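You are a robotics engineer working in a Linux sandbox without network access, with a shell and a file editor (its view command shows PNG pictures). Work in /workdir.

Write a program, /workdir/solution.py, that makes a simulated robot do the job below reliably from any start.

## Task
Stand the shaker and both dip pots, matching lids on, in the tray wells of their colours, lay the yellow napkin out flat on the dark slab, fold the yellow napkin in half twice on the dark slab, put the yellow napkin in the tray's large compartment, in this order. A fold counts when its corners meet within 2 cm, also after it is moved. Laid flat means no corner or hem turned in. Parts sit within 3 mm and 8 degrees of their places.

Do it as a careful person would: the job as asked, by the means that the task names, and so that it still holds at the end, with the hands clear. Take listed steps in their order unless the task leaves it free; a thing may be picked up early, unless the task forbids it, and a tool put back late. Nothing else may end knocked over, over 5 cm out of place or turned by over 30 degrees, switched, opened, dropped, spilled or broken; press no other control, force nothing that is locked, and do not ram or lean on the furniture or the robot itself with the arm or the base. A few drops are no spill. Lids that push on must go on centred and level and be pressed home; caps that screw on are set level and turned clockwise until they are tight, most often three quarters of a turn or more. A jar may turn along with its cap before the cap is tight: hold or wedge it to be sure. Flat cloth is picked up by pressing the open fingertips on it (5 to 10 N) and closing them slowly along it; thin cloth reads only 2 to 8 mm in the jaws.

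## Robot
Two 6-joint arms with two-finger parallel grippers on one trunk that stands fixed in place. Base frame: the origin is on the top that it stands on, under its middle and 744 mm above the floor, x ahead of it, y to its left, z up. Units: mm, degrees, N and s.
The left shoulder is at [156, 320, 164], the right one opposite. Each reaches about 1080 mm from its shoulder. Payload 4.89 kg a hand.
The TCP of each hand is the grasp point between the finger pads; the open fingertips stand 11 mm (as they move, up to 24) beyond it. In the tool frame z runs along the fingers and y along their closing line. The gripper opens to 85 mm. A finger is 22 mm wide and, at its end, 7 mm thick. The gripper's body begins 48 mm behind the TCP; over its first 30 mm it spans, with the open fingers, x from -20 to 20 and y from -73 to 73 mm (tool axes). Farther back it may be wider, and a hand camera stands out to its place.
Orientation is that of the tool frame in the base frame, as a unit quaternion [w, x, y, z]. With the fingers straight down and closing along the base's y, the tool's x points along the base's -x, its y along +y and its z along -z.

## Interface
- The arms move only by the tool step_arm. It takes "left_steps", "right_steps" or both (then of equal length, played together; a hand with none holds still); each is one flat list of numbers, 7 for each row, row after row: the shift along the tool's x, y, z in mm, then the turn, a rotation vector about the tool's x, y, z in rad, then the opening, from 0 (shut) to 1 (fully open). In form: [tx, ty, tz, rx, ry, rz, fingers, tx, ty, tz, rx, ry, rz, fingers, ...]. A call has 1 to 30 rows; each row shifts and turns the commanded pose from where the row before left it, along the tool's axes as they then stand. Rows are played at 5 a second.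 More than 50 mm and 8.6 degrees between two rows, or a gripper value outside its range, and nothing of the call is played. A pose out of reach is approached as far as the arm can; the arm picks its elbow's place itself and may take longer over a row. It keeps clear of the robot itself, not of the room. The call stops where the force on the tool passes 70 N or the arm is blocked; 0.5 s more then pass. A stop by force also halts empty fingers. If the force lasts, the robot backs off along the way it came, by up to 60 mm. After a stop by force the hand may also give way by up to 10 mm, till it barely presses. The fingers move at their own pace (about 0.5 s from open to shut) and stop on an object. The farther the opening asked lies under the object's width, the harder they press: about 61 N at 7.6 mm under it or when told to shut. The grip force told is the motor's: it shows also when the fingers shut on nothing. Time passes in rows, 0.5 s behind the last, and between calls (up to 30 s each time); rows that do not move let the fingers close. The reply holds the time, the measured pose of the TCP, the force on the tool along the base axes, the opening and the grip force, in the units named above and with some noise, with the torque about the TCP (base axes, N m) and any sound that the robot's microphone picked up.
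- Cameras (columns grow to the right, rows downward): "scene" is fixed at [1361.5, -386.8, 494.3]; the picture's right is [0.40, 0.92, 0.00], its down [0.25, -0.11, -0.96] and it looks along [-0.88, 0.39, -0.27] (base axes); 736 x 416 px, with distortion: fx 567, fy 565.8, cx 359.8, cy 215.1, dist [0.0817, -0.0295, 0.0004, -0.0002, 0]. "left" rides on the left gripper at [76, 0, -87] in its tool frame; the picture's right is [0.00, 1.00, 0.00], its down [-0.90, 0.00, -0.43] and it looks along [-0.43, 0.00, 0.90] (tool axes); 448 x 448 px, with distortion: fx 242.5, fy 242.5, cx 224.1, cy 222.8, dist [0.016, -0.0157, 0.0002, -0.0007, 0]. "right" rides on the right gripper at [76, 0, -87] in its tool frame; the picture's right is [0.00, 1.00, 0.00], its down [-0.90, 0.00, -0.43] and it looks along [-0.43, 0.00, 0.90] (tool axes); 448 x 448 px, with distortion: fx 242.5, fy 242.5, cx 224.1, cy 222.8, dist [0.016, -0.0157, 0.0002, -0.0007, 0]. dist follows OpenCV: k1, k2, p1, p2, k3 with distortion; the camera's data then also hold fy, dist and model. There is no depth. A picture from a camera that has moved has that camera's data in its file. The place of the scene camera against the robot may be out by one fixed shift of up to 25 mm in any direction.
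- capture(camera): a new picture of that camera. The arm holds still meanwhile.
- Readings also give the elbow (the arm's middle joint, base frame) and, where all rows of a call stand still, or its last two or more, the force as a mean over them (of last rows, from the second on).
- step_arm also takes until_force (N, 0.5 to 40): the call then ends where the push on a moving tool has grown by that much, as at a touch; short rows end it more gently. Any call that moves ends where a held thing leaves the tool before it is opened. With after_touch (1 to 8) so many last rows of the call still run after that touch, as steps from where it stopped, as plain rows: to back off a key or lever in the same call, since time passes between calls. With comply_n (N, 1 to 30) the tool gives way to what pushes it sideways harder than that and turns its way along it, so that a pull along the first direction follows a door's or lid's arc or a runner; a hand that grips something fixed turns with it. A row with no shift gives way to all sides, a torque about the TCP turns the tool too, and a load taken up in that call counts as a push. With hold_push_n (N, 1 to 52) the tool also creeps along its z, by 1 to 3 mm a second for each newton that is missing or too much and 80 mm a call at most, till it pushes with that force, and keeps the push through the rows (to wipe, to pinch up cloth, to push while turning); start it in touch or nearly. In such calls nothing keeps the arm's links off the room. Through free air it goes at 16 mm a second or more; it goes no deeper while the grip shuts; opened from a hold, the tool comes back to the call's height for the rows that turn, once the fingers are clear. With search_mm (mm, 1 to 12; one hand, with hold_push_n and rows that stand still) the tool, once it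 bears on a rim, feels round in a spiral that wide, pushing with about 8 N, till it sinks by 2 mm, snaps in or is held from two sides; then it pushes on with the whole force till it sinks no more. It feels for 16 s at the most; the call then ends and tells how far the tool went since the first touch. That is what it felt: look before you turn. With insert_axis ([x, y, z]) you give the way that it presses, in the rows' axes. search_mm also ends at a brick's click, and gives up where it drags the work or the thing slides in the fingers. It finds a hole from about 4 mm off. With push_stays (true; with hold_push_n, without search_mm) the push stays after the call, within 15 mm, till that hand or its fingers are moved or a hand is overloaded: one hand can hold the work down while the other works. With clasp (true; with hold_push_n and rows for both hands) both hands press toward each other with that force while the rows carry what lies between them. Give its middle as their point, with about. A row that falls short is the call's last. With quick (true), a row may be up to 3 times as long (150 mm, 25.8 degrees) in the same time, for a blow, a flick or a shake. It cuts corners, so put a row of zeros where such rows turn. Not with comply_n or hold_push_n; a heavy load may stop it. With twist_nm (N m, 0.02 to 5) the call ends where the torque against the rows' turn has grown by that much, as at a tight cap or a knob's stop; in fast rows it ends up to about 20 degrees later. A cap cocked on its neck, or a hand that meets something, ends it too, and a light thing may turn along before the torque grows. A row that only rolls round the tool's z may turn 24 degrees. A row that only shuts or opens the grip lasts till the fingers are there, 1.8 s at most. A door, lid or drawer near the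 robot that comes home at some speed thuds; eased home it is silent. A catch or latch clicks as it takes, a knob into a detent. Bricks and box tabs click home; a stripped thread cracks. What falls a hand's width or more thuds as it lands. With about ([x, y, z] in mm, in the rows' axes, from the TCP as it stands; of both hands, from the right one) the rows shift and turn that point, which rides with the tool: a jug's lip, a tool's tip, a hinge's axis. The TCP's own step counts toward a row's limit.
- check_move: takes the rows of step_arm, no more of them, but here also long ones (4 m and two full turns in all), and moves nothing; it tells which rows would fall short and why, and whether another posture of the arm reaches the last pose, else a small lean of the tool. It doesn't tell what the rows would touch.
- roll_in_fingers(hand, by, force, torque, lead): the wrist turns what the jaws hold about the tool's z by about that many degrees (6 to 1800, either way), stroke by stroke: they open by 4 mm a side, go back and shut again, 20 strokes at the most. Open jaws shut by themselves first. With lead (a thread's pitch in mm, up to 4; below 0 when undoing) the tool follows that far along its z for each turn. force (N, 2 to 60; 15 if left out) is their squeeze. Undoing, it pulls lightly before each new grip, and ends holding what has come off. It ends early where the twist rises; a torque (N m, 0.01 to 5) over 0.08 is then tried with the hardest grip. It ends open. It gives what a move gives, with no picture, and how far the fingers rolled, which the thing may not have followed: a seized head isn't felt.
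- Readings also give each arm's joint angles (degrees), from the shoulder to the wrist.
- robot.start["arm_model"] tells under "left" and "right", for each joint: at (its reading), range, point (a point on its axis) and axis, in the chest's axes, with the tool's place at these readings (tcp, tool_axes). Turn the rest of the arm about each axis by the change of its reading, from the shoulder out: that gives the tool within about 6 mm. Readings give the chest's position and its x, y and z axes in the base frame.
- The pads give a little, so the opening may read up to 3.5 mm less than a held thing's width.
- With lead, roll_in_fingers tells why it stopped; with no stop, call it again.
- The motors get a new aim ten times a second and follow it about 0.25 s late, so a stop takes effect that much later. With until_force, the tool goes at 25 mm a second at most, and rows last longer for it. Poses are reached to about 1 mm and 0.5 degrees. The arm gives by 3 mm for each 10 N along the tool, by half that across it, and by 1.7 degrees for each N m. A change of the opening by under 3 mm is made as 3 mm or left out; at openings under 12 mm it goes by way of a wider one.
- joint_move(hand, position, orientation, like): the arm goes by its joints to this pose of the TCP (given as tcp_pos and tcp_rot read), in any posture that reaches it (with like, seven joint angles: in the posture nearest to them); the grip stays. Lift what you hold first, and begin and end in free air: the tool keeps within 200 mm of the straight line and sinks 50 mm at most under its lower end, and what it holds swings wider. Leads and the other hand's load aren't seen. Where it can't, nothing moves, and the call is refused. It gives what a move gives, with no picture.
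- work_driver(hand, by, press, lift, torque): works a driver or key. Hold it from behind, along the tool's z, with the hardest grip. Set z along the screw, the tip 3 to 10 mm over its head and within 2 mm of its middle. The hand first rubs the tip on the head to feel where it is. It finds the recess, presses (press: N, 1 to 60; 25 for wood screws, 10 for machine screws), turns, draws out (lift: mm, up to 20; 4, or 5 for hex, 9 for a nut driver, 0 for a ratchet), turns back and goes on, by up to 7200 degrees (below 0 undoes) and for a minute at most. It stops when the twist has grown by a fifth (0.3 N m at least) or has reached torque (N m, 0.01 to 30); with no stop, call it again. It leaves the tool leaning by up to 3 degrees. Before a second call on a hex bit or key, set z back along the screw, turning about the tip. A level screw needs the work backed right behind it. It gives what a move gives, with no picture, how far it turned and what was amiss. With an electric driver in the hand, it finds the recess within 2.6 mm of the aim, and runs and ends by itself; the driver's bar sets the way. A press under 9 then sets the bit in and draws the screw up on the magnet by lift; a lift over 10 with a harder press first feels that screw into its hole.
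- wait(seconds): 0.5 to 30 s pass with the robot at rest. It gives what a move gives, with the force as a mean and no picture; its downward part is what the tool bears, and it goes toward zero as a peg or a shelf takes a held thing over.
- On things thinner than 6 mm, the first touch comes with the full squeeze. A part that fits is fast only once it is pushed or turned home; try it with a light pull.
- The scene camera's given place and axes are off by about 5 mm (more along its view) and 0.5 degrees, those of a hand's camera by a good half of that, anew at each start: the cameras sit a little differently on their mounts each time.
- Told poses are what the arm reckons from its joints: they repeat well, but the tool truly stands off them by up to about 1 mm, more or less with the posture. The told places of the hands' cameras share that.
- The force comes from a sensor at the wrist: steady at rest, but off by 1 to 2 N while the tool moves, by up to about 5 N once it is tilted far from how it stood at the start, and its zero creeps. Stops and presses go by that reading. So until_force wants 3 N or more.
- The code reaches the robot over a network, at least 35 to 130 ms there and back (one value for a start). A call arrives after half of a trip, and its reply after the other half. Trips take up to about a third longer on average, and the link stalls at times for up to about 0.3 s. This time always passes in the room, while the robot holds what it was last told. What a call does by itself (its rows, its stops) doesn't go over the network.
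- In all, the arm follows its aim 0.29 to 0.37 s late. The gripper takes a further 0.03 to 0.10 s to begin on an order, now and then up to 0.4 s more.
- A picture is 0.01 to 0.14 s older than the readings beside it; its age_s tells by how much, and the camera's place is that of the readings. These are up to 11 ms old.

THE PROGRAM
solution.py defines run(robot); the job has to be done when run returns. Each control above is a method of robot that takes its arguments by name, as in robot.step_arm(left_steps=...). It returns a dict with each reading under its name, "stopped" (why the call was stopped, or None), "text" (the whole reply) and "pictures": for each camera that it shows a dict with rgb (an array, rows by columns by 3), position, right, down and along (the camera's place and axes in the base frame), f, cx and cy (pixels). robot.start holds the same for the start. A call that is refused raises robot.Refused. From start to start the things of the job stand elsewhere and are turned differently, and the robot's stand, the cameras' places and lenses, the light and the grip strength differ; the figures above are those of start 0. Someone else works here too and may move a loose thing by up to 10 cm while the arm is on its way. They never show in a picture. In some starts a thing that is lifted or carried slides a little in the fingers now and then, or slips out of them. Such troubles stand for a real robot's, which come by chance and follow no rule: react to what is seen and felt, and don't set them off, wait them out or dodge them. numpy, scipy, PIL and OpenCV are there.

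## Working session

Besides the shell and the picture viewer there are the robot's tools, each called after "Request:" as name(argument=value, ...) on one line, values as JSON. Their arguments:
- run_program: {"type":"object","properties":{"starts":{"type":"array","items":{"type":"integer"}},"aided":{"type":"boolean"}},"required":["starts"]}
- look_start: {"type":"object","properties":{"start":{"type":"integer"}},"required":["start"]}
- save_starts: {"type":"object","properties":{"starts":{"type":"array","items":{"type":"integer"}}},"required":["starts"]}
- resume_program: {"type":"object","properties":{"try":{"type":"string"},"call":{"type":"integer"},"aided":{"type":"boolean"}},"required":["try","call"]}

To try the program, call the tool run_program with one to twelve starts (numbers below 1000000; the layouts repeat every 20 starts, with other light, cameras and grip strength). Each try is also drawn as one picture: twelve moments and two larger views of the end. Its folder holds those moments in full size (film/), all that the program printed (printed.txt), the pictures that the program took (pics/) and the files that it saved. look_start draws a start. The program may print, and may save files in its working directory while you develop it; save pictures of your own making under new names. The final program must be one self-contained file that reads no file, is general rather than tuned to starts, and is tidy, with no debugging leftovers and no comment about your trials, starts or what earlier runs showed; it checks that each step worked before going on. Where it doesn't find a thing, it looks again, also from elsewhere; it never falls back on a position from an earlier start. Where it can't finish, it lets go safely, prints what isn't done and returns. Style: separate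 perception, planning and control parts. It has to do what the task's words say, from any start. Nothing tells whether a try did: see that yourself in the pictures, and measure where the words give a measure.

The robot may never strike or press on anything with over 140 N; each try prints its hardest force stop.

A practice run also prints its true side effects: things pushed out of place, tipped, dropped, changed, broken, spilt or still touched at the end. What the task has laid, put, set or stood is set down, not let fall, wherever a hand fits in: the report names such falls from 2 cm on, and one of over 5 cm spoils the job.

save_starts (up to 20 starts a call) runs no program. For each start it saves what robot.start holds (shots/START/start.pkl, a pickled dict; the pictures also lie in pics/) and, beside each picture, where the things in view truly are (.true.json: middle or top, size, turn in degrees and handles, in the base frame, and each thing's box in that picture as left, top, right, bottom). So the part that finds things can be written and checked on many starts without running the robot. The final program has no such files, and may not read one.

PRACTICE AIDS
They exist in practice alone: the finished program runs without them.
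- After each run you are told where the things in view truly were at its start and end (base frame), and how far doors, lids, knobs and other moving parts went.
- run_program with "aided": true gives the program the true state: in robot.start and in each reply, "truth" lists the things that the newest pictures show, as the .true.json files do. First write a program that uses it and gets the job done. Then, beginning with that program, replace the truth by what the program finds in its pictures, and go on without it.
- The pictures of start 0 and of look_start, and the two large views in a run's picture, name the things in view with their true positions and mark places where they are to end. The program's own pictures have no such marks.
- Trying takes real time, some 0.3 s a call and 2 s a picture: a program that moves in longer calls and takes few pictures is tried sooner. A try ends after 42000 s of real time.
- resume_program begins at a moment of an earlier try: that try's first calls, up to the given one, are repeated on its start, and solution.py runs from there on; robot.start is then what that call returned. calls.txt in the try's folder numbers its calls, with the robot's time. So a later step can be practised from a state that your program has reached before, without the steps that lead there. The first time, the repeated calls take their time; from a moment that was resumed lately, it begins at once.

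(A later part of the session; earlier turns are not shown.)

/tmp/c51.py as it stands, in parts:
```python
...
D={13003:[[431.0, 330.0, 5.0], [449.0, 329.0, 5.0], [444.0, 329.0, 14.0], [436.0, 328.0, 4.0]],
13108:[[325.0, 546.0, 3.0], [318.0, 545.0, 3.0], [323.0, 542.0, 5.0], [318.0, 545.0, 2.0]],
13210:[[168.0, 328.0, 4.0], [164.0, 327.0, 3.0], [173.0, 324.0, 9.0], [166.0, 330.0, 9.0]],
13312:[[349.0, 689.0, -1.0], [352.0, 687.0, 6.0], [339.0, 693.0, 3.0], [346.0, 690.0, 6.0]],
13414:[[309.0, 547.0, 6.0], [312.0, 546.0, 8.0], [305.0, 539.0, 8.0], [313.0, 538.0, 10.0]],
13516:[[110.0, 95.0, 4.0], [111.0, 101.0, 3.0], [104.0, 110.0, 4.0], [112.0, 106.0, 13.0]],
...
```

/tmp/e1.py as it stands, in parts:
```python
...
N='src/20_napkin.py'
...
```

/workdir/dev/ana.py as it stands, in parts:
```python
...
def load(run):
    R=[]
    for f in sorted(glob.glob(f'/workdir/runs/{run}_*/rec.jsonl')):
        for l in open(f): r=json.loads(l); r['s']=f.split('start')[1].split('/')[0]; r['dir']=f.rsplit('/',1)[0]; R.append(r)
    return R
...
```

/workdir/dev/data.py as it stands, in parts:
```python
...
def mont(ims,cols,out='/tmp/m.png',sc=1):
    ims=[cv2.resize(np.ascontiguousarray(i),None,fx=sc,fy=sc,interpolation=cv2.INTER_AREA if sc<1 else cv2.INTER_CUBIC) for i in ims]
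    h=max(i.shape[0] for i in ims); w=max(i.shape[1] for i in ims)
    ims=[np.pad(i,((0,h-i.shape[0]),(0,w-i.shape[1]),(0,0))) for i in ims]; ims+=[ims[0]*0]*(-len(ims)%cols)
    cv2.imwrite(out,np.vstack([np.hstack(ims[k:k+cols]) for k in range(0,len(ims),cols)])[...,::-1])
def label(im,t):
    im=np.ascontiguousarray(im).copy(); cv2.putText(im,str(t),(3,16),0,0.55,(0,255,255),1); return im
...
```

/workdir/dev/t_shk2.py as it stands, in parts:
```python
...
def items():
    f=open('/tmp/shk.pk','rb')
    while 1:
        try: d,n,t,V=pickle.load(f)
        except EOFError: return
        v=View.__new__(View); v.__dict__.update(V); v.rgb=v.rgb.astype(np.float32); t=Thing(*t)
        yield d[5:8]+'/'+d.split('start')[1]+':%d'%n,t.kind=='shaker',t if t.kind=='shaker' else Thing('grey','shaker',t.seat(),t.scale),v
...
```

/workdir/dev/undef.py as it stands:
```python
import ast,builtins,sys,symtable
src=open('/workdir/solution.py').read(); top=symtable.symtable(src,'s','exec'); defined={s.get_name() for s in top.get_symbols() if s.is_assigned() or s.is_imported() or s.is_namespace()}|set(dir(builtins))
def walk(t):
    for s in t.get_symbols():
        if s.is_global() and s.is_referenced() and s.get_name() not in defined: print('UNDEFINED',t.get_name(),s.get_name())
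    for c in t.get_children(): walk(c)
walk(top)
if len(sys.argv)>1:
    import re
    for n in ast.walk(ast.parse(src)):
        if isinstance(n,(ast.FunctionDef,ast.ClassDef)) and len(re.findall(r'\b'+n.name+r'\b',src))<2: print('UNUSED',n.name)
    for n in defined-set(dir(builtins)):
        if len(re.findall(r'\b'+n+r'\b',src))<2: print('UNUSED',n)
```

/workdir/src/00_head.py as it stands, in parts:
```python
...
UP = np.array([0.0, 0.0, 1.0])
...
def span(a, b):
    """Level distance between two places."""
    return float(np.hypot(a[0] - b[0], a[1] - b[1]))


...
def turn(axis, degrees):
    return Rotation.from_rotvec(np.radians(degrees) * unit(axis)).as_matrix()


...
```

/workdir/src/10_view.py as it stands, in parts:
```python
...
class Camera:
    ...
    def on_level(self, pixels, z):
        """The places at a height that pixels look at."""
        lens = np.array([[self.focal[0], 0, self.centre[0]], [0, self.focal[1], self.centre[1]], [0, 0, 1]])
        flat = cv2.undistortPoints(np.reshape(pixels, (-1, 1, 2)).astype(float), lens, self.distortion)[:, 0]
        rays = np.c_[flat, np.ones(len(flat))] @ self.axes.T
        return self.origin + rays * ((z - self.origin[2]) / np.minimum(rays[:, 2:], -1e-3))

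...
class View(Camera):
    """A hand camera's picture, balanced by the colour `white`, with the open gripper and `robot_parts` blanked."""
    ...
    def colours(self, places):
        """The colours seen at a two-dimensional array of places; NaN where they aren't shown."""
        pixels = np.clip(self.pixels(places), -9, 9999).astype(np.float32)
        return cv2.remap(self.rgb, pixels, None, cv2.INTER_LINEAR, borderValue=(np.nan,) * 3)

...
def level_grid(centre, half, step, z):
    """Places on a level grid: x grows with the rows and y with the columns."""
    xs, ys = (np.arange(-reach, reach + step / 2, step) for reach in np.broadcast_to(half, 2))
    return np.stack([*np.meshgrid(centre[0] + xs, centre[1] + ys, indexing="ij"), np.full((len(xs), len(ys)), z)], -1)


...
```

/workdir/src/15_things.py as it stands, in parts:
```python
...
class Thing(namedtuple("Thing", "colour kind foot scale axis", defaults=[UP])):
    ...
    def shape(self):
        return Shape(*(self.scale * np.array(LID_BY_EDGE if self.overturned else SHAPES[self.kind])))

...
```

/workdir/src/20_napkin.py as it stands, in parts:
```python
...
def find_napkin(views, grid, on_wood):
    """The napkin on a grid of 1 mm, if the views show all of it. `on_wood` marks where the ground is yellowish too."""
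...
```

```bash
cd /workdir && cat src/20_napkin.py; cat dev/an44.py; cat dev/mt.sh; cat dev/raw2.py
```

```text
# ======================================================================================
# Perception: the napkin
# ======================================================================================

# A straight stretch of the outline, with the cloth on its left; `square` tells at which ends it makes a right angle.
Edge = namedtuple("Edge", "start end square")


def fit_line(points):
    """A place on the line through points, and its direction from the first of them toward the last."""
    direction, place = cv2.fitLine(points.astype(np.float32), cv2.DIST_L1, 0, 0.01, 0.01).reshape(2, 2).astype(float)
    return place, direction * np.copysign(1, direction @ (points[-1] - points[0]))


def find_napkin(views, grid, on_wood):
    """The napkin on a grid of 1 mm, if the views show all of it. `on_wood` marks where the ground is yellowish too."""
    colours = np.array([cv2.GaussianBlur(view.colours(grid), (5, 5), 1.0) for view in views])
    seen = np.isfinite(colours).all(-1)
    colours = np.take_along_axis(np.nan_to_num(colours), seen.argmax(0)[None, ..., None], axis=0)[0]
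    red, green, blue = np.moveaxis(tone(colours), -1, 0)
    gold = (green - blue) * (red - green > -0.04) * (red - green < 0.8 * (green - blue))
    full = np.sort(gold, axis=None)[-9000]
    cloth = np.uint8(gold > full * np.where(on_wood, 0.76, 0.5))
    cloth = cv2.morphologyEx(cv2.morphologyEx(cloth, cv2.MORPH_OPEN, disc(3)), cv2.MORPH_CLOSE, disc(5))
    outlines = cv2.findContours(cloth, cv2.RETR_EXTERNAL, cv2.CHAIN_APPROX_NONE)[0]
    if full < 0.55 or not outlines:
        return None
    cells = tuple(max(outlines, key=cv2.contourArea)[:, 0, ::-1].T)
    napkin = Napkin(grid[cells][:, :2])
    return napkin if napkin.area > 8000 and ndimage.binary_erosion(seen.any(0), iterations=3)[cells].all() else None


class Napkin:
    """The napkin as its outline, which runs counterclockwise, shows it from above."""

    def __init__(self, outline):
        self.outline = outline
        self.contour = outline.astype(np.float32)
        moments = cv2.moments(self.contour[:, None])
        self.area = moments["m00"]
        self.centre = np.array([moments["m10"], moments["m01"]]) / self.area

    def depth(self, place):
        """How far a place lies inside the outline."""
        return cv2.pointPolygonTest(self.contour, (float(place[0]), float(place[1])), True)

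    def chord(self, place, direction):
        """How far the cloth reaches back (below 0) and ahead from a place along a direction."""
        offsets = self.outline - place
        sides = offsets @ left_of(direction) > 0
        crossings = offsets[sides != np.roll(sides, 1)] @ direction
        if self.depth(place) < 1:
            return np.zeros(2)
        return np.array([crossings[crossings < 0].max(), crossings[crossings > 0].min()])

    def edges(self, band):
        """The straight stretches of the outline, cut to where a band of this depth along them is all cloth."""
        bends = cv2.approxPolyDP(self.contour, 8, True)[:, 0]
        marks = sorted(np.linalg.norm(self.outline - bend, axis=1).argmin() for bend in bends)
        for begin, end in zip(marks, marks[1:] + [marks[0] + len(self.outline)]):
            points = self.outline.take(range(begin + 8, end - 8), axis=0, mode="wrap")
            if len(points) > 50:
                place, along = fit_line(points)
                rim, shallow, middle, deep = (self.chord(place + depth * left_of(along), along) for depth in (6, 25, band, 85))
                back, ahead = max(rim[0], shallow[0], middle[0]), min(rim[1], shallow[1], middle[1])
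                square = (abs(deep - shallow) < 14) & (abs(middle - shallow) < 12) & (abs(rim - shallow) < 25)
                yield Edge(place + back * along, place + ahead * along, square)

    def hems(self, yaw, side):
        """The box of the whole cloth behind a hem that lies open from corner to corner and faces about a heading, if one does."""
        reaches = self.outline @ heading(yaw + np.arange(-48, 49, 2))
        rims = reaches > reaches.max(0) - 18
        place, along = fit_line(self.outline[rims[:, rims.sum(0).argmax()]])
        facing = yaw + wrap(bearing(along) - 90 - yaw, 180)
        rights, lefts = np.transpose([self.chord(place - depth * heading(facing), heading(facing + 90)) for depth in (13, 25)])
        right, left = rights.max(), lefts.min()
        if self.area > 0.55 * side ** 2 and 0.8 * side < left - right < 1.08 * side:
            yield place + (left + right) / 2 * heading(facing + 90) - side / 2 * heading(facing), facing, side, left - right

    def corners(self):
        """The corners of the four-sided figure that the outline follows best."""
        corners = cv2.boxPoints(cv2.minAreaRect(self.contour)).astype(float)
        for reach in (40, 14, 7):
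            lines = []
            for start, end in zip(corners, np.roll(corners, -1, axis=0)):
                along, offsets = unit(end - start), self.outline - (start + end) / 2
                near = (abs(offsets @ along) < 0.4 * span(start, end)) & (abs(offsets @ left_of(along)) < reach)
                place, along = fit_line(self.outline[near]) if near.sum() > 30 else (start, along)
                lines.append([*left_of(along), -left_of(along) @ place])
            crossings = np.cross(np.roll(lines, 1, axis=0), lines)
            corners = crossings[:, :2] / crossings[:, 2:]
        return corners

    def box(self, yaw):
        """The smallest rectangle round the outline: its middle, its axis nearest to a heading, its length that way, its width."""
        centre, sides, angle = cv2.minAreaRect(self.contour)
        axis = yaw + wrap(angle - yaw, 90)
        return (np.array(centre), axis, *(sides if abs(wrap(axis - angle, 180)) < 45 else sides[::-1]))

    def ends(self, yaw):
        """The box's axis nearest to a heading, and the tips in that axis's frame: those behind and ahead, right and left."""
        axis, tips = self.box(yaw)[1], []
        for signs in itertools.product((-1, 1), repeat=2):
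            points = self.outline @ turn(UP, axis)[:2, :2] * signs
            near = np.linalg.norm(points - points[points.sum(1).argmax()], axis=1) < 12
            tips.append(signs * points[near].max(0))
        return axis, np.reshape(tips, (2, 2, 2))

    def is_flat(self, slack=1.0):
        """Whether it shows as a full square, with no corner or hem turned in. `slack` widens the limits."""
        corners = self.corners()
        chords = np.array([[np.ptp(self.chord((start + end) / 2, unit(end - start)))
                            for start, end in np.linspace(*corners[sides, :], 11)[1::2]]
                           for sides in ([[0, 3], [1, 2]], [[0, 1], [3, 2]])])
        flaws = (np.ptp(chords, axis=1).max() / 15, np.ptp(chords.mean(1)) / 10, -min(map(self.depth, corners)) / 11.5,
                 abs(span(*corners[::2]) - span(*corners[1::2])) / 25,
                 (1.007 - self.area / cv2.contourArea(corners.astype(np.float32))) / 0.01)
        return max(flaws) < slack

    def tips(self, way, inset):
        """Places so far behind the outline's tips, with the headings of these, from the tip that lies some way on."""
        for off in (0, 90, -90, 180):
            offsets = self.outline - self.centre
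            tip = self.outline[(offsets @ heading(way + off) + np.linalg.norm(offsets, axis=1)).argmax()]
            near = self.outline[np.linalg.norm(self.outline - tip, axis=1) < 1.3 * inset]
            outward = unit(tip - near.mean(0))
            if self.depth(tip - inset * outward) > 10:
                yield tip - inset * outward, bearing(outward)
"""un-aided: final corner offsets in the napkin's frame, from a file of 'start corners' lines"""
import sys,json,glob,re; sys.path.insert(0,'dev'); from data import *
globals().update(src()); A=[]
for l in open(sys.argv[2]):
    s,C=l.split(None,1); C=np.array(eval(C),float); d='runs/%s_start%s'%(sys.argv[1],s)
    f=sorted(glob.glob(d+'/pics/*.png'),key=lambda f:int(os.path.basename(f).split('_')[0]))[-1]
    j=json.load(open(f[:-3]+'json')); j['rgb']=cv2.imread(f)[...,::-1]; g=level_grid(C.mean(0)[:2],250,1,C[:,2].mean()); n=find_napkin([View(j)],g,np.ones(g.shape[:2],bool))
    chir=-1 if int(s)%20 in(7,15,16,19) else 1
    if len(sys.argv)>3 and s in sys.argv[3]: chir=-chir
    D=np.linalg.norm(C-np.roll(C,1,0),axis=1).max(); D2=np.linalg.norm((C-np.roll(C,1,0))[:,:2],axis=1).max()
    if n is None: print(s,'%.1f %.1f'%(D,D2)); continue
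    dd=C.mean(0)[:2]-n.centre; u=heading(n.box(bearing(dd)-45*chir)[1]); X=C@np.array([[*u,0],[*(chir*left_of(u)),0],[0,0,1]]).T
    o=max(([(i+k*w)%4 for k in range(4)] for i in range(4) for w in(1,-1)),key=lambda o:X[o,2]@[-3,-1,1,3]); x=X[o]; P=np.array([x[1]-x[0],x[2]-x[3],x[2]-x[1],x[3]-x[0]]); A.append(P)
    print(s,'%.1f %.1f'%(D,D2),*['%s %d,%d,%d'%(n,*np.round(p)) for n,p in zip(('low','up','inner','outer'),P)])
print(np.mean(A,0).round(1).tolist(),np.std(A,0).round(1).tolist())
#!/bin/bash
cd /workdir; rm -rf /tmp/mock/000_start3; dev/mk.sh "$@"; MOCK=1 python3 dev/mock.py 3 runs/021_start303/cap001.pk | tail -4; grep -E "TROUBLE|Error|line " /tmp/mock/000_start3/log.txt | tail -4 | cut -c1-200; wc -l /tmp/mock/000_start3/rec.jsonl
"""ortho crops round the napkin in un-aided runs: raw2.py RUN startre n scale half"""
import sys,json,glob,re; sys.path.insert(0,'dev'); from data import *
globals().update(src())
a=sys.argv; n=int(a[3]); sc=float(a[4]); half=float(a[5]); rows=[]
for d in sorted(glob.glob('runs/%s_*'%a[1])):
    if not re.search(a[2],d.split('start')[1]): continue
    fs=[f for f in sorted(glob.glob(d+'/pics/*.png'),key=lambda f:int(os.path.basename(f).split('_')[0])) if 'scene' not in f]
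    ims=[]
    for f in fs[::-1]:
        j=json.load(open(f[:-3]+'json')); j['rgb']=cv2.imread(f)[...,::-1]; v=View(j)
        g=level_grid((300,200),560,4,0); c=np.nan_to_num(v.colours(g)); r,gr,b=np.moveaxis(tone(c),-1,0)
        gold=(gr-b)*(r-gr>-0.04)*(r-gr<0.8*(gr-b)); m=np.uint8(gold>max(0.6,0.76*np.sort(gold,axis=None)[-500]))
        k,l,st,ce=cv2.connectedComponentsWithStats(m)
        if k<2 or st[1:,4].max()<900: continue
        cen=g[l==1+st[1:,4].argmax()].mean(0)
        g=level_grid((0,0),half,1/sc,0)@turn(UP,-95).T+[cen[0],cen[1],0]
        ims.append(label(np.nan_to_num(v.colours(g)).clip(0,255).astype(np.uint8),d[-5:]+' '+os.path.basename(f)[:-4]))
        if len(ims)==n: break
    rows+=ims[::-1]
mont(rows,n if len(a)<7 else int(a[6]))
```

```bash
cd /workdir && ls -t dev | head -20; ls /tmp/*.txt 2>/dev/null | head; python3 - <<'E'
exec(open('/tmp/c51.py').read().split('for s,c')[0])
open('/workdir/dev/c051.txt','w').write(''.join('%d %s\n'%(s,c) for s,c in D.items()))
E
python3 dev/an44.py 051 dev/c051.txt; cat dev/mk.sh; ls dev/e*.py | tail -8
```

```text
old
an45.py
an46.py
c049.txt
an44.py
an43.py
t_stow.py
t_stow2.py
an42.py
an41.py
t_drape.py
an40.py
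an39.py
an38.py
e52.py
an37.py
an36.py
an35.py
an34.py
an33.py
/tmp/a.txt
/tmp/b.txt
/tmp/o.txt
13003 18.0 18.0 low -1,-5,1 up -1,5,-9 inner -3,18,0 outer -3,8,10
13108 7.1 7.1 low 3,-6,1 up 1,6,-2 inner -3,6,0 outer -1,-6,3
13210 11.2 9.5 low -3,-2,1 up 9,-3,0 inner 3,-1,5 outer -9,0,6
13312 14.6 14.3 low 2,-3,7 up -5,6,-3 inner -8,12,-3 outer -2,2,7
13414 10.6 9.9 low 1,-3,2 up -4,7,-2 inner -10,2,0 outer -5,-8,4
13516 14.4 11.4 low -5,-3,-1 up -6,6,-9 inner -11,4,1 outer -10,-5,9
13617 10.4 10.2 low 0,-1,5 up -4,8,-2 inner -10,3,-2 outer -5,-6,5
13719 11.6 7.3 low -6,3,0 up 2,5,-8 inner 2,3,1 outer -7,1,9
13813 9.5 5.1 low -1,-3,1 up -5,2,-6 inner -1,0,1 outer 2,-4,8
13904 21.4 17.7 low -3,3,0 up 10,-2,-7 inner -4,0,5 outer -17,5,12
14007 19.1 18.4 low 0,-6,1 up -6,17,-2 inner -11,15,5 outer -4,-8,8
14106 11.2 10.4 low 3,3,4 up -1,0,-2 inner -8,6,-2 outer -4,9,4
[[-1.0, -1.9, 1.8], [-0.8, 4.7, -4.3], [-5.3, 5.6, 0.9], [-5.5, -1.1, 7.1]] [[2.9, 3.3, 2.2], [5.2, 5.2, 3.1], [4.6, 5.9, 2.7], [4.7, 6.0, 2.6]]
#!/bin/bash
# usage: dev/mk.sh files...   builds solution.py from src (all but 90_run) + harness + files
cd /workdir; cat $(ls src/*.py | grep -v 90_) dev/harness.py "$@" > solution.py; python3 -m py_compile solution.py
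python3 dev/undef.py
dev/e5.py
dev/e50.py
dev/e51.py
dev/e52.py
dev/e6.py
dev/e7.py
dev/e_mock.py
dev/ed.py
```

```bash
cd /workdir && python3 dev/raw2.py 051 '13904|14007|13003' 6 0.75 200 6
```

```text
(no output)
```

View /tmp/m.png

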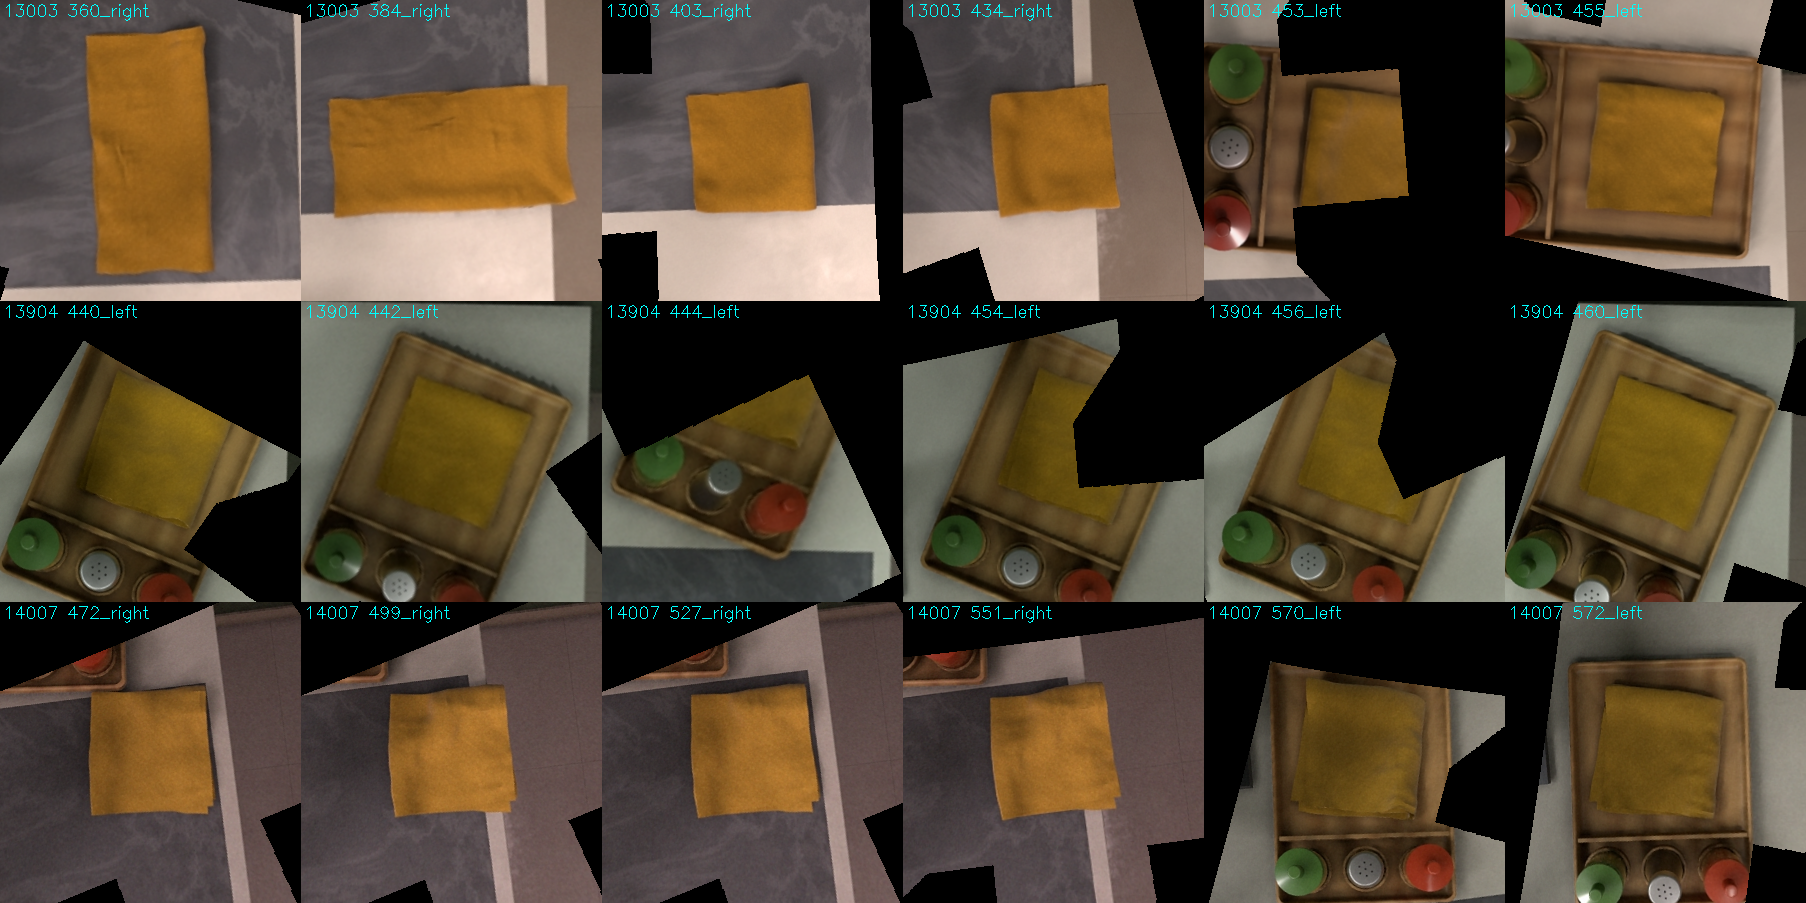

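```bash
cd /workdir && grep -l "own corners" -r runs/050_start12061 2>/dev/null | head; python3 dev/an44.py 049 dev/c049.txt; ls dev/old | tail -5; diff -r dev/old/src22 dev/old/src23 | head -80; cat dev/an45.py dev/an46.py
```

```text
11080 7.3 5.4 low 4,1,1 up 1,2,-4 inner -4,-3,1 outer -1,-4,6
11223 14.3 10.2 low 5,-5,0 up 1,9,-8 inner -1,5,2 outer 3,-10,10
11124 20.0 19.4 low -5,5,0 up 6,0,-1 inner -6,3,4 outer -18,8,5
11268 11.2 11.2 low 7,-8,1 up 1,2,-3 inner -6,2,1 outer 0,-9,5
11169 20.6 19.7 low 0,-6,2 up 4,-1,-1 inner -14,12,3 outer -18,7,6
11070 18.8 13.6 low -3,0,1 up 10,-2,-6 inner 0,2,6 outer -13,4,13
11211 21.1 21.0 low 4,-7,0 up -9,16,-8 inner -13,17,2 outer 0,-6,10
11112 13.4 9.5 low -1,-2,6 up -6,8,-5 inner -6,0,-1 outer -1,-9,10
11254 8.8 8.5 low -4,-3,1 up -2,5,0 inner -3,1,1 outer -5,-7,2
11156 8.1 8.1 low 7,-1,3 up 1,8,-1 inner -1,4,0 outer 5,-5,4
11057 10.2 9.1 low -1,-2,4 up -4,8,-4 inner -9,3,-2 outer -5,-6,6
11198 20.6 18.0 low 0,-3,3 up 16,-5,-3 inner -2,0,4 outer -18,2,10
[[1.0, -2.6, 1.8], [1.7, 4.1, -3.7], [-5.3, 3.8, 1.8], [-5.9, -2.8, 7.2]] [[4.1, 3.7, 1.8], [6.7, 5.5, 2.6], [4.4, 5.3, 2.2], [8.2, 6.2, 3.1]]
src6
src7
src8
src9
w8.py
diff -r dev/old/src22/45_drape.py dev/old/src23/45_drape.py
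210c210
<         return 5.5 - 0.25 * self.leans[1]
---
>         return 4.5 - 0.23 * self.leans[1]
241c241
<         return 10.5 - 0.45 * self.leans[1]
---
>         return 7.5 - 0.5 * self.leans[1]
327c327
<             end = 2 * hinge - middle + sheet.skew * np.cross(UP, ahead)
---
>             end = 2 * hinge - middle + sheet.skew / (1 + sheet.folds) * np.cross(UP, ahead)
import sys; sys.path.insert(0,'dev')
from an43 import *
def reg(name,y,B,**X):
    A=np.c_[B,np.transpose(list(X.values()))] if X else B; w=np.linalg.lstsq(A,y,rcond=None)[0]; e=y-A@w; s=np.sqrt((e**2).sum()/(len(y)-len(w))); se=s*np.sqrt(np.diag(np.linalg.pinv(A.T@A))); n=B.shape[1]
    print('  %-8s sd %.1f max %.1f '%(name,s,abs(e).max()),w[:n],*['%s %.2f±%.2f'%(k,v,q) for k,v,q in zip(X,w[n:],se[n:])]); return e
def tip(O,s,rad):
    P=O*s; return P[np.linalg.norm(P-P[P.sum(1).argmax()],axis=1)<rad].max(0)*s
F=[]
for l in L:
    f1,a,f2,b,st=l['R']; O=np.array(a['outline']); u=-heading(Napkin(O).box(f2['slab'][1])[1]); M=np.array([u,l['chir']*left_of(u)]).T; O=O@M
    nl,fl,nc,fc=(tip(O,s,12) for s in((-1,1),(1,1),(-1,-1),(1,-1))); nl2,fl2=(tip(O,s,20) for s in((-1,1),(1,1))); h=(np.array(f2['Pd'])[:,:2]@M)[:,1].argmax(); hd=list(f2['holds'].values())[h]
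    G=(np.array(f2['grasp']['middle'][:2])+hd[0]*f2['grasp']['half']*heading(f2['grasp']['yaw']+90))@M; E=(np.array(f2['lay']['end'][:2])+hd[0]*f2['grasp']['half']*heading(f2['lay']['yaw']+90))@M
    mid=O[abs(O[:,0]-O[:,0].mean())<20]
    F.append(dict(skew=(E-G)[1],lendiff=(fl-nl-fc+nc)[0],short=f2['side']-(fl-nl)[0],tilt=hd[0]*hd[2]*np.sign(hd[1])-20,lean=f2['leans'][1]-10,nd=(nc-nl)[0],fd=(fl-fc)[0],wd=(nl-nc-fl+fc)[1],pu=(G-nl+E-fl)[0],pu2=(G-nl2+E-fl2)[0],pv=(nl-G+E-fl)[1],stub=(G-nl)[0]-25,inset=(nl-G)[1]-14,bow=mid[:,1].max()-(nl+fl)[1]/2,bowc=mid[:,1].min()-(nc+fc)[1]/2,F=f2['Fd'][h][2],side=f2['side']-320,W=(fl-fc)[1]-f2['side']/2,top=a['top']))
F={k:np.array([f[k] for f in F],float) for k in F[0]}; g=np.array([int(l['name']) for l in L]); B=np.c_[g<5000,(g>5000)&(g<6000),(g>=6000)&(g<6240),g>=6240].astype(float)
ok=(F['F']<3.5)&(abs(P[:,4]-P[:,2]).max((1,2))<30); print(ok.sum()); F={k:v[ok] for k,v in F.items()}; B=B[ok]; P=P[ok]
for name,y in (('u',P[:,2,2:,0].mean(1)),('v',P[:,2,2:,1].mean(1)),('u fin',P[:,4,2:,0].mean(1)),('v fin',P[:,4,2:,1].mean(1)),('usplit',P[:,4,2,0]-P[:,4,3,0]),('vsplit',P[:,4,2,1]-P[:,4,3,1])):
    S={}; reg(name,y,B)
    for _ in range(3):
        k=min(F,key=lambda k:np.sum((y-(A:=np.c_[B,np.transpose([*S.values(),F[k]])])@np.linalg.lstsq(A,y,rcond=None)[0])**2)); S[k]=F[k]
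    reg('',y,B,**S)
print({k:(round(v.mean(),1),round(v.std(),1)) for k,v in F.items()}.__repr__().replace('np.float64',''))
for k in (2,4):
  for j in (2,3):
    for c in (0,1): reg('%d %d %s'%(k,j,'uv'[c]),P[:,k,j,c],B,skew=F['skew'],short=F['short']-5,lendiff=F['lendiff'],lean=F['lean'])
"""fold 1, corner by corner"""
import sys,glob,json,pickle
exec(''.join(open(f).read() for f in sorted(glob.glob('/workdir/src/*.py'))))
np.set_printoptions(linewidth=220,suppress=True,precision=1)
src_=open('dev/an45.py').read(); exec(src_[src_.index('def reg'):src_.index('F=[]')])
F=[];Y=[]
for run in sys.argv[1:]:
  for d in sorted(glob.glob('/workdir/runs/%s_*'%run)):
    try: R=[json.loads(l) for l in open(d+'/rec.jsonl')]
    except: continue
    for i,r in enumerate(R):
        if r['tag']!='f1' or 'Cd' not in r or 'H' in r['var']: continue
        C0,C1=np.array(r['C0']),np.array(r['C1']); m=np.linalg.norm(C1-C0,axis=1)>150
        if m.sum()!=2 or np.sort(np.linalg.norm(C1-np.roll(C1,1,0),axis=1))[1]>30: continue
        O0=np.array(R[i-1]['outline']); u=-heading(Napkin(O0).box(r['slab'][1])[1]); H=list(r['holds'].items())
        for (hand,hd),(_,oh) in zip(H,H[::-1]):
            M=np.array([u,hd[0]*left_of(u)]).T; O=O0@M; A,Z=C0[:,:2]@M,C1[:,:2]@M; n=np.flatnonzero(m)[A[m,1].argmax()]; f=np.flatnonzero(~m)[A[~m,1].argmax()]
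            nl,fl,nc,fc=(tip(O,s,12) for s in((-1,1),(1,1),(-1,-1),(1,-1))); nl2,fl2=(tip(O,s,22) for s in((-1,1),(1,1)))
            G=(np.array(r['grasp']['middle'][:2])+hd[0]*r['grasp']['half']*heading(r['grasp']['yaw']+90))@M; E=(np.array(r['lay']['end'][:2])+hd[0]*r['grasp']['half']*heading(r['lay']['yaw']+90))@M
            t=hd[0]*hd[2]*np.sign(hd[1]); Y.append([*(Z[n]-Z[f]),*(Z[f]-A[f])])
            cam=np.array(pickle.load(open(d+'/cap%03d.pk'%R[i-1]['pic'],'rb'))['pic']['position'])[:2]@M-O.mean(0); fl_=heading(R[i-2]['lay']['yaw'])@M if R[i-2]['tag']=='sh' else np.zeros(2)
            sl=R[i-1]; sw=wrap(sl['lay']['yaw']-sl['grasp']['yaw'])*hd[0] if 'lay' in sl else 0
            Y[-1]+=[*(nl-A[n]),*(fl-A[f]),*((Z[n]-E)-(G-A[n])*[1,-1])]
            F.append(dict(cam=cam[1]/100,laidside=fl_[1],laidal=fl_[0],parity=n%2-.5,swing=sw,skew=(E-G)[1],lendiff=(fl-nl-fc+nc)[0],short=r['side']-(fl-nl)[0],tilt=t,atilt=abs(t),otilt=oh[0]*oh[2]*np.sign(oh[1]),lean=r['leans'][1]-25,gl=r['grasp']['lean']+55,nd=(nc-nl)[0],fd=(fl-fc)[0],wd=(nl-nc-fl+fc)[1],pu2=(nl+fl-nl2-fl2)[0],pv=(nl-G+E-fl)[1],stub=(G-nl)[0]-20,hand=(hand=='left')-.5,new=int(run)>47))
F={k:np.array([f[k] for f in F],float) for k in F[0]}; Y=np.array(Y); B=np.ones((len(Y),1)); print(len(Y))
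for name,y in zip(('along','out','base al','base out','near al','near out','far al','far out','fall al','fall out'),Y.T):
    S={}; reg(name,y,B)
    for _ in range(3):
        k=min(F,key=lambda k:np.sum((y-(A:=np.c_[B,np.transpose([*S.values(),F[k]])])@np.linalg.lstsq(A,y,rcond=None)[0])**2)); S[k]=F[k]
    reg('',y,B,**S)
for t in sorted(set(F['tilt'])): m=F['tilt']==t; print(t,m.sum(),Y[m].mean(0),Y[m].std(0))
print(' '.join('%s %.1f±%.1f'%(k,v.mean(),v.std()) for k,v in F.items()))
reg('out',Y[:,1],B,skew=F['skew'],hand=F['hand']); reg('along',Y[:,0],B,skew=F['skew'],hand=F['hand'],lendiff=F['lendiff'],new=F['new'])
```

```bash
cd /workdir && cat src/55_eyes.py; cat src/90_run.py
```

```text
class Eyes:
    """Takes the hand cameras to where they are needed, and keeps the site up to date with what they show."""

    CALIBRATION_VIEWS = ((-90, 400, 17), (0, 430, 40), (90, 400, 17), (180, 330, 5))  # yaw, distance, tilt
    THINGS = (("red", "pot"), ("green", "pot"), ("red", "lid"), ("green", "lid"), ("grey", "shaker"))

    def __init__(self, arms):
        self.arms, self.planner, self.site = arms, arms.planner, arms.planner.site
        self.mounts = {hand: np.zeros(6) for hand in HANDS}
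        self.whites = {hand: 1.0 for hand in HANDS}
        self.overviews = []

    def view(self, hand):
        own, other = (arm_shape(side, self.arms.joints(side))[1] for side in (hand, OTHER[hand]))
        return View(self.arms.picture(hand), self.mounts[hand], self.whites[hand], joined(part(own, ARM), other, TRUNK))

    def aim_at(self, target, distance, hands=None, yaws=range(0, 360, 20), tilts=(17, 32, 2), sight=17):
        """Brings a camera to look at a place, from above if it can. Returns its hand, or None."""
        hands = hands or (HANDS if target[1] > 150 else HANDS[::-1])
        for tilt, hand, _ in itertools.product(tilts, hands, range(2)):
            rots = np.array([tool_rot(yaw, tilt) for yaw in yaws])
            pose = self.planner.view_pose(hand, np.asarray(target, float), distance, self.arms.joints(hand), rots, sight)
            if pose is not None:
                try:
                    self.arms.travel({hand: pose}, cone=view_cone(pose, target))
                    return hand
                except NoWay:
                    continue
        return None

    def look(self, target, distance, **how):
        """A view of a place, in a list that is empty if no camera gets there."""
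        hand = self.aim_at(target, distance, **how)
        return [self.view(hand)] if hand else []

    def _assume_wall(self, normal):
        """Till the table's end has been seen, the room is taken to end where the left arm does."""
        links = arm_shape("left", self.arms.joints("left"))[1]
        self.site.wall = normal, (np.maximum(links.starts @ normal, links.ends @ normal) + links.radii).max() + 18

    def _slab_pictures(self, hand, slab):
        """Pictures of the whole slab from all sides, and close ones of its front corners."""
        for yaw, distance, tilt in self.CALIBRATION_VIEWS:
            if self.aim_at(slab.centre, distance, [hand], MIRROR[hand][1] * (yaw + np.arange(-40, 41, 20)), (tilt, 17)):
                yield self.arms.picture(hand)
        for left in (0.65, -0.65):
            if self.aim_at(slab.centre + slab.half * slab.axes() @ [0.8, left, 0], 280, [hand], slab.yaw + np.arange(-40, 41, 20)):
                yield self.arms.picture(hand)

    def find_bearings(self):
        """Finds the slab, and by its edges the table's height and how the cameras truly sit."""
        self._assume_wall(np.array([0.0, 1.0, 0.0]))
        slab = first(find_slab(view) for side in (-40, 140, -200) for view in self.look((320, side, 0), 520))
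        if slab is None:
            raise Trouble("the dark slab isn't to be seen")
        self.site.slab = slab
        self._assume_wall(slab.axes()[:, 1])
        pictures = [(hand, picture) for hand in HANDS[::-1] for picture in self._slab_pictures(hand, slab)]
        self.site.slab, self.mounts = calibrate(pictures, slab)
        self.site.level = self.site.slab.centre[2]
        views = {hand: [View(picture, self.mounts[hand]) for side, picture in pictures if side == hand] for hand in HANDS}
        self.whites = {hand: table_white(views[hand], self.site.slab) if views[hand] else 1.0 for hand in HANDS}
        self.site.brink = find_brink(views["left"] + views["right"], self.site.slab)
        if self.site.brink is None:
            raise Trouble("the table's front edge isn't to be seen")

    def survey(self):
        """Looks over the whole table, each time from other places, and finds its end."""
        slab, self.overviews = self.site.slab, []
        for ahead, left in ((0, 430), (-200, 130), (20, -130), (-200, -350), (60, -450)):
            target = slab.centre + slab.axes() @ at_height((ahead, left) + self.planner.random.uniform(-30, 30, 2), 0)
            self.overviews += self.look(target, 500)
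        self.site.wall = find_wall(self.overviews, slab) or self.site.wall
        self.site.bare = bare_reach(self.overviews, self.site.grid())

    def take_stock(self):
        """Finds the tray and all things anew, and makes sure of each from close by. A fallen thing may hide a well."""
        self.survey()
        site = self.site
        pattern = site.tray or tray_from_wells(site.level * UP, at_height((2 * WELL_PITCH, 0), site.level), 90)
        guess = find_tray(self.overviews, site.grid(), pattern, ["well", "pot", "lid"] if site.tray else ["well"])
        likely = guess and (not site.tray or span(guess.compartment.centre, site.tray.compartment.centre) < 160)
        tray = self.see_tray(guess) if likely else None
        if not (tray or site.astray):
            raise Trouble("the tray isn't to be seen")
        site.tray = tray or site.tray
        if not site.astray:
            self.check_seats()
        site.things = {key: in_place(site.tray, key) for key in site.seated}
        for key in sorted(self.THINGS, key=lambda key: key in site.astray):
            found = site.things.get(key) or self.find(key)
            if found:
                site.things[key] = found

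    def check_seats(self):
        """Counts things as seated only if the topmost one in their well is seen there."""
        tops = {key[0]: in_place(self.site.tray, key) for key in self.site.seated}
        full = [colour for colour, top in tops.items() if self.first_seen([top])]
        self.site.seated = [key for key in self.site.seated if key[0] in full]

    def first_seen(self, guesses):
        """The first of some guessed things that a close look from above, or else one from aside, bears out."""
        return first(measure_thing(view, guess) for tilts in ((17, 32, 2), (32, 2, 17)) for guess in guesses
                     for view in self.look(guess.circle(), 270, tilts=tilts))

    def find(self, key):
        """A thing as it stands or, if it has gone astray, as it lies; None if it isn't to be seen."""
        site, grid = self.site, self.site.grid()
        guesses = likely_things(self.overviews, grid, site.free_room(grid) < 20, *key, site.tray.scale)
        standing = self.first_seen([guess.stood_on(site.ground(guess.foot)) for guess in guesses] + [in_place(site.tray, key)])
        found = self.find_fallen(key, standing) or standing if key in site.astray else standing
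        if standing and np.linalg.norm(found.foot - standing.foot) < 5:
            site.astray.discard(key)
            return standing
        site.astray.add(key)
        return found

    def find_fallen(self, key, guess):
        """A thing in whatever way it lies, sought first where it is guessed and last in its place; None if it isn't seen."""
        site, grid, pattern = self.site, self.site.grid(), in_place(self.site.tray, key)
        places = likely_fallen(self.overviews, grid, site.free_room(grid, wells=False) < 0, pattern)
        found = self.best_fallen(pattern, [guess.middle(), *places] if guess else places)
        return found or self.best_fallen(pattern, [pattern.middle()])

    def best_fallen(self, pattern, places):
        """The thing at that one of some places where looks from three sides show it best; None if it is at none."""
        best, least = None, 0.42
        for place in places:
            views = [view for yaw in (0, 120, 240)
                     for view in self.look(place, 270, yaws=yaw + np.arange(-40, 41, 20), tilts=(-12, 47))]
            if len(views) > 1:
                room = min(self.site.free_room(place, wells=False), 0)
                thing, score = fit_fallen(views, pattern, place, on_top=room < -12)
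                if score > least and self.site.free_room(thing.middle(), wells=False) > room - 12:
                    best, least = thing, score
            if least > 0.6:
                break
        return best

    def see_tray(self, guess):
        return first(measure_tray(view, guess) for view in self.look(guess.wells["grey"].foot, 290))

    def check_tray(self):
        """Finds the tray anew unless it is seen to stand where it did."""
        known, seen = self.site.tray, self.see_tray(self.site.tray)
        if seen is None or max(span(well.foot, known.wells[colour].foot) for colour, well in seen.wells.items()) > 6:
            self.take_stock()

    def see_napkin(self, place, reach):
        """The napkin from above, which is thought to lie within a reach of a place; else it is sought farther."""
        site, views = self.site, []
        squarely = site.slab.yaw + np.add.outer((0, 90, 180, 270), (-15, 0, 15)).ravel()
        for distance, off in ((max(2.35 * reach, 280), 0), (520, 0), (520, 130), (520, 130), (520, 200)):
            target = site.ground(place[:2] + off * heading(self.planner.random.uniform(0, 360)))
            views += (self.look(target, distance, yaws=squarely, tilts=(8, 20), sight=8)
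                      or self.look(target, distance, tilts=(8, 20, 32), sight=8))
            grid = level_grid(place, 600, 1.0, site.ground(place)[2] + 3)
            napkin = views and find_napkin(views, grid, site.on_tray(grid))
            if napkin:
                return napkin
        raise Trouble("the napkin isn't to be seen")


# ======================================================================================
# The job
# ======================================================================================

def get_bearings(eyes):
    """Returns whether the table has been found and measured."""
    for _ in range(3):
        try:
            eyes.find_bearings()
            return True
        except Trouble as trouble:
            print("Trouble: %s." % trouble)
            eyes.arms.let_go()
    return False


def run(robot):
    """Does the job's steps in their order, as far as they work out, and prints those that aren't done."""
    eyes = Eyes(Arms(robot, Planner(Site())))
    setting = Setting(eyes)
    unfolded = Folding(eyes).run() if get_bearings(eyes) and setting.run() else Folding.STEPS
    undone = [*("%s %s in its place" % key for key in setting.undone()), *unfolded]
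    print("Not done: %s." % "; ".join(undone) if undone else "Done.")
```

```bash
cd /workdir && cat > dev/raw3.py <<'E'
"""ortho crops of the napkin at each inspection (whole outline seen): raw3.py RUN:start ... ; last n"""
import sys,json,glob,re; sys.path.insert(0,'dev'); from data import *
globals().update(src())
n=int(sys.argv[1]); sc=float(sys.argv[2]); rows=[]
for a in sys.argv[3:]:
    d='runs/%s_start%s'%tuple(a.split(':')); ims=[]; last=None
    fs=[f for f in sorted(glob.glob(d+'/pics/*.png'),key=lambda f:int(os.path.basename(f).split('_')[0])) if 'scene' not in f]
    for f in fs[::-1]:
        j=json.load(open(f[:-3]+'json')); j['rgb']=cv2.imread(f)[...,::-1]; v=View(j)
        c=v.on_level([[224,190]],0)[0]; g=level_grid(c,300,1,0); N=find_napkin([v],g,np.ones(g.shape[:2],bool))
        if N is None or N.area<18000 or span(N.centre,c)>50 or (last is not None and span(N.centre,last)<12): continue
        last=N.centre
        g=level_grid((0,0),190,1/sc,0)@turn(UP,-95).T+[*N.centre,0]
        ims.append(label(np.nan_to_num(v.colours(g)).clip(0,255).astype(np.uint8),d[-5:]+' '+os.path.basename(f)[:-4]))
        if len(ims)==n: break
    rows+=ims[::-1]
mont(rows,n)
E
python3 dev/raw3.py 6 0.7 051:13904 051:13210 049:11124 049:11198 049:11070 049:11169
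```

```text
(no output)
```

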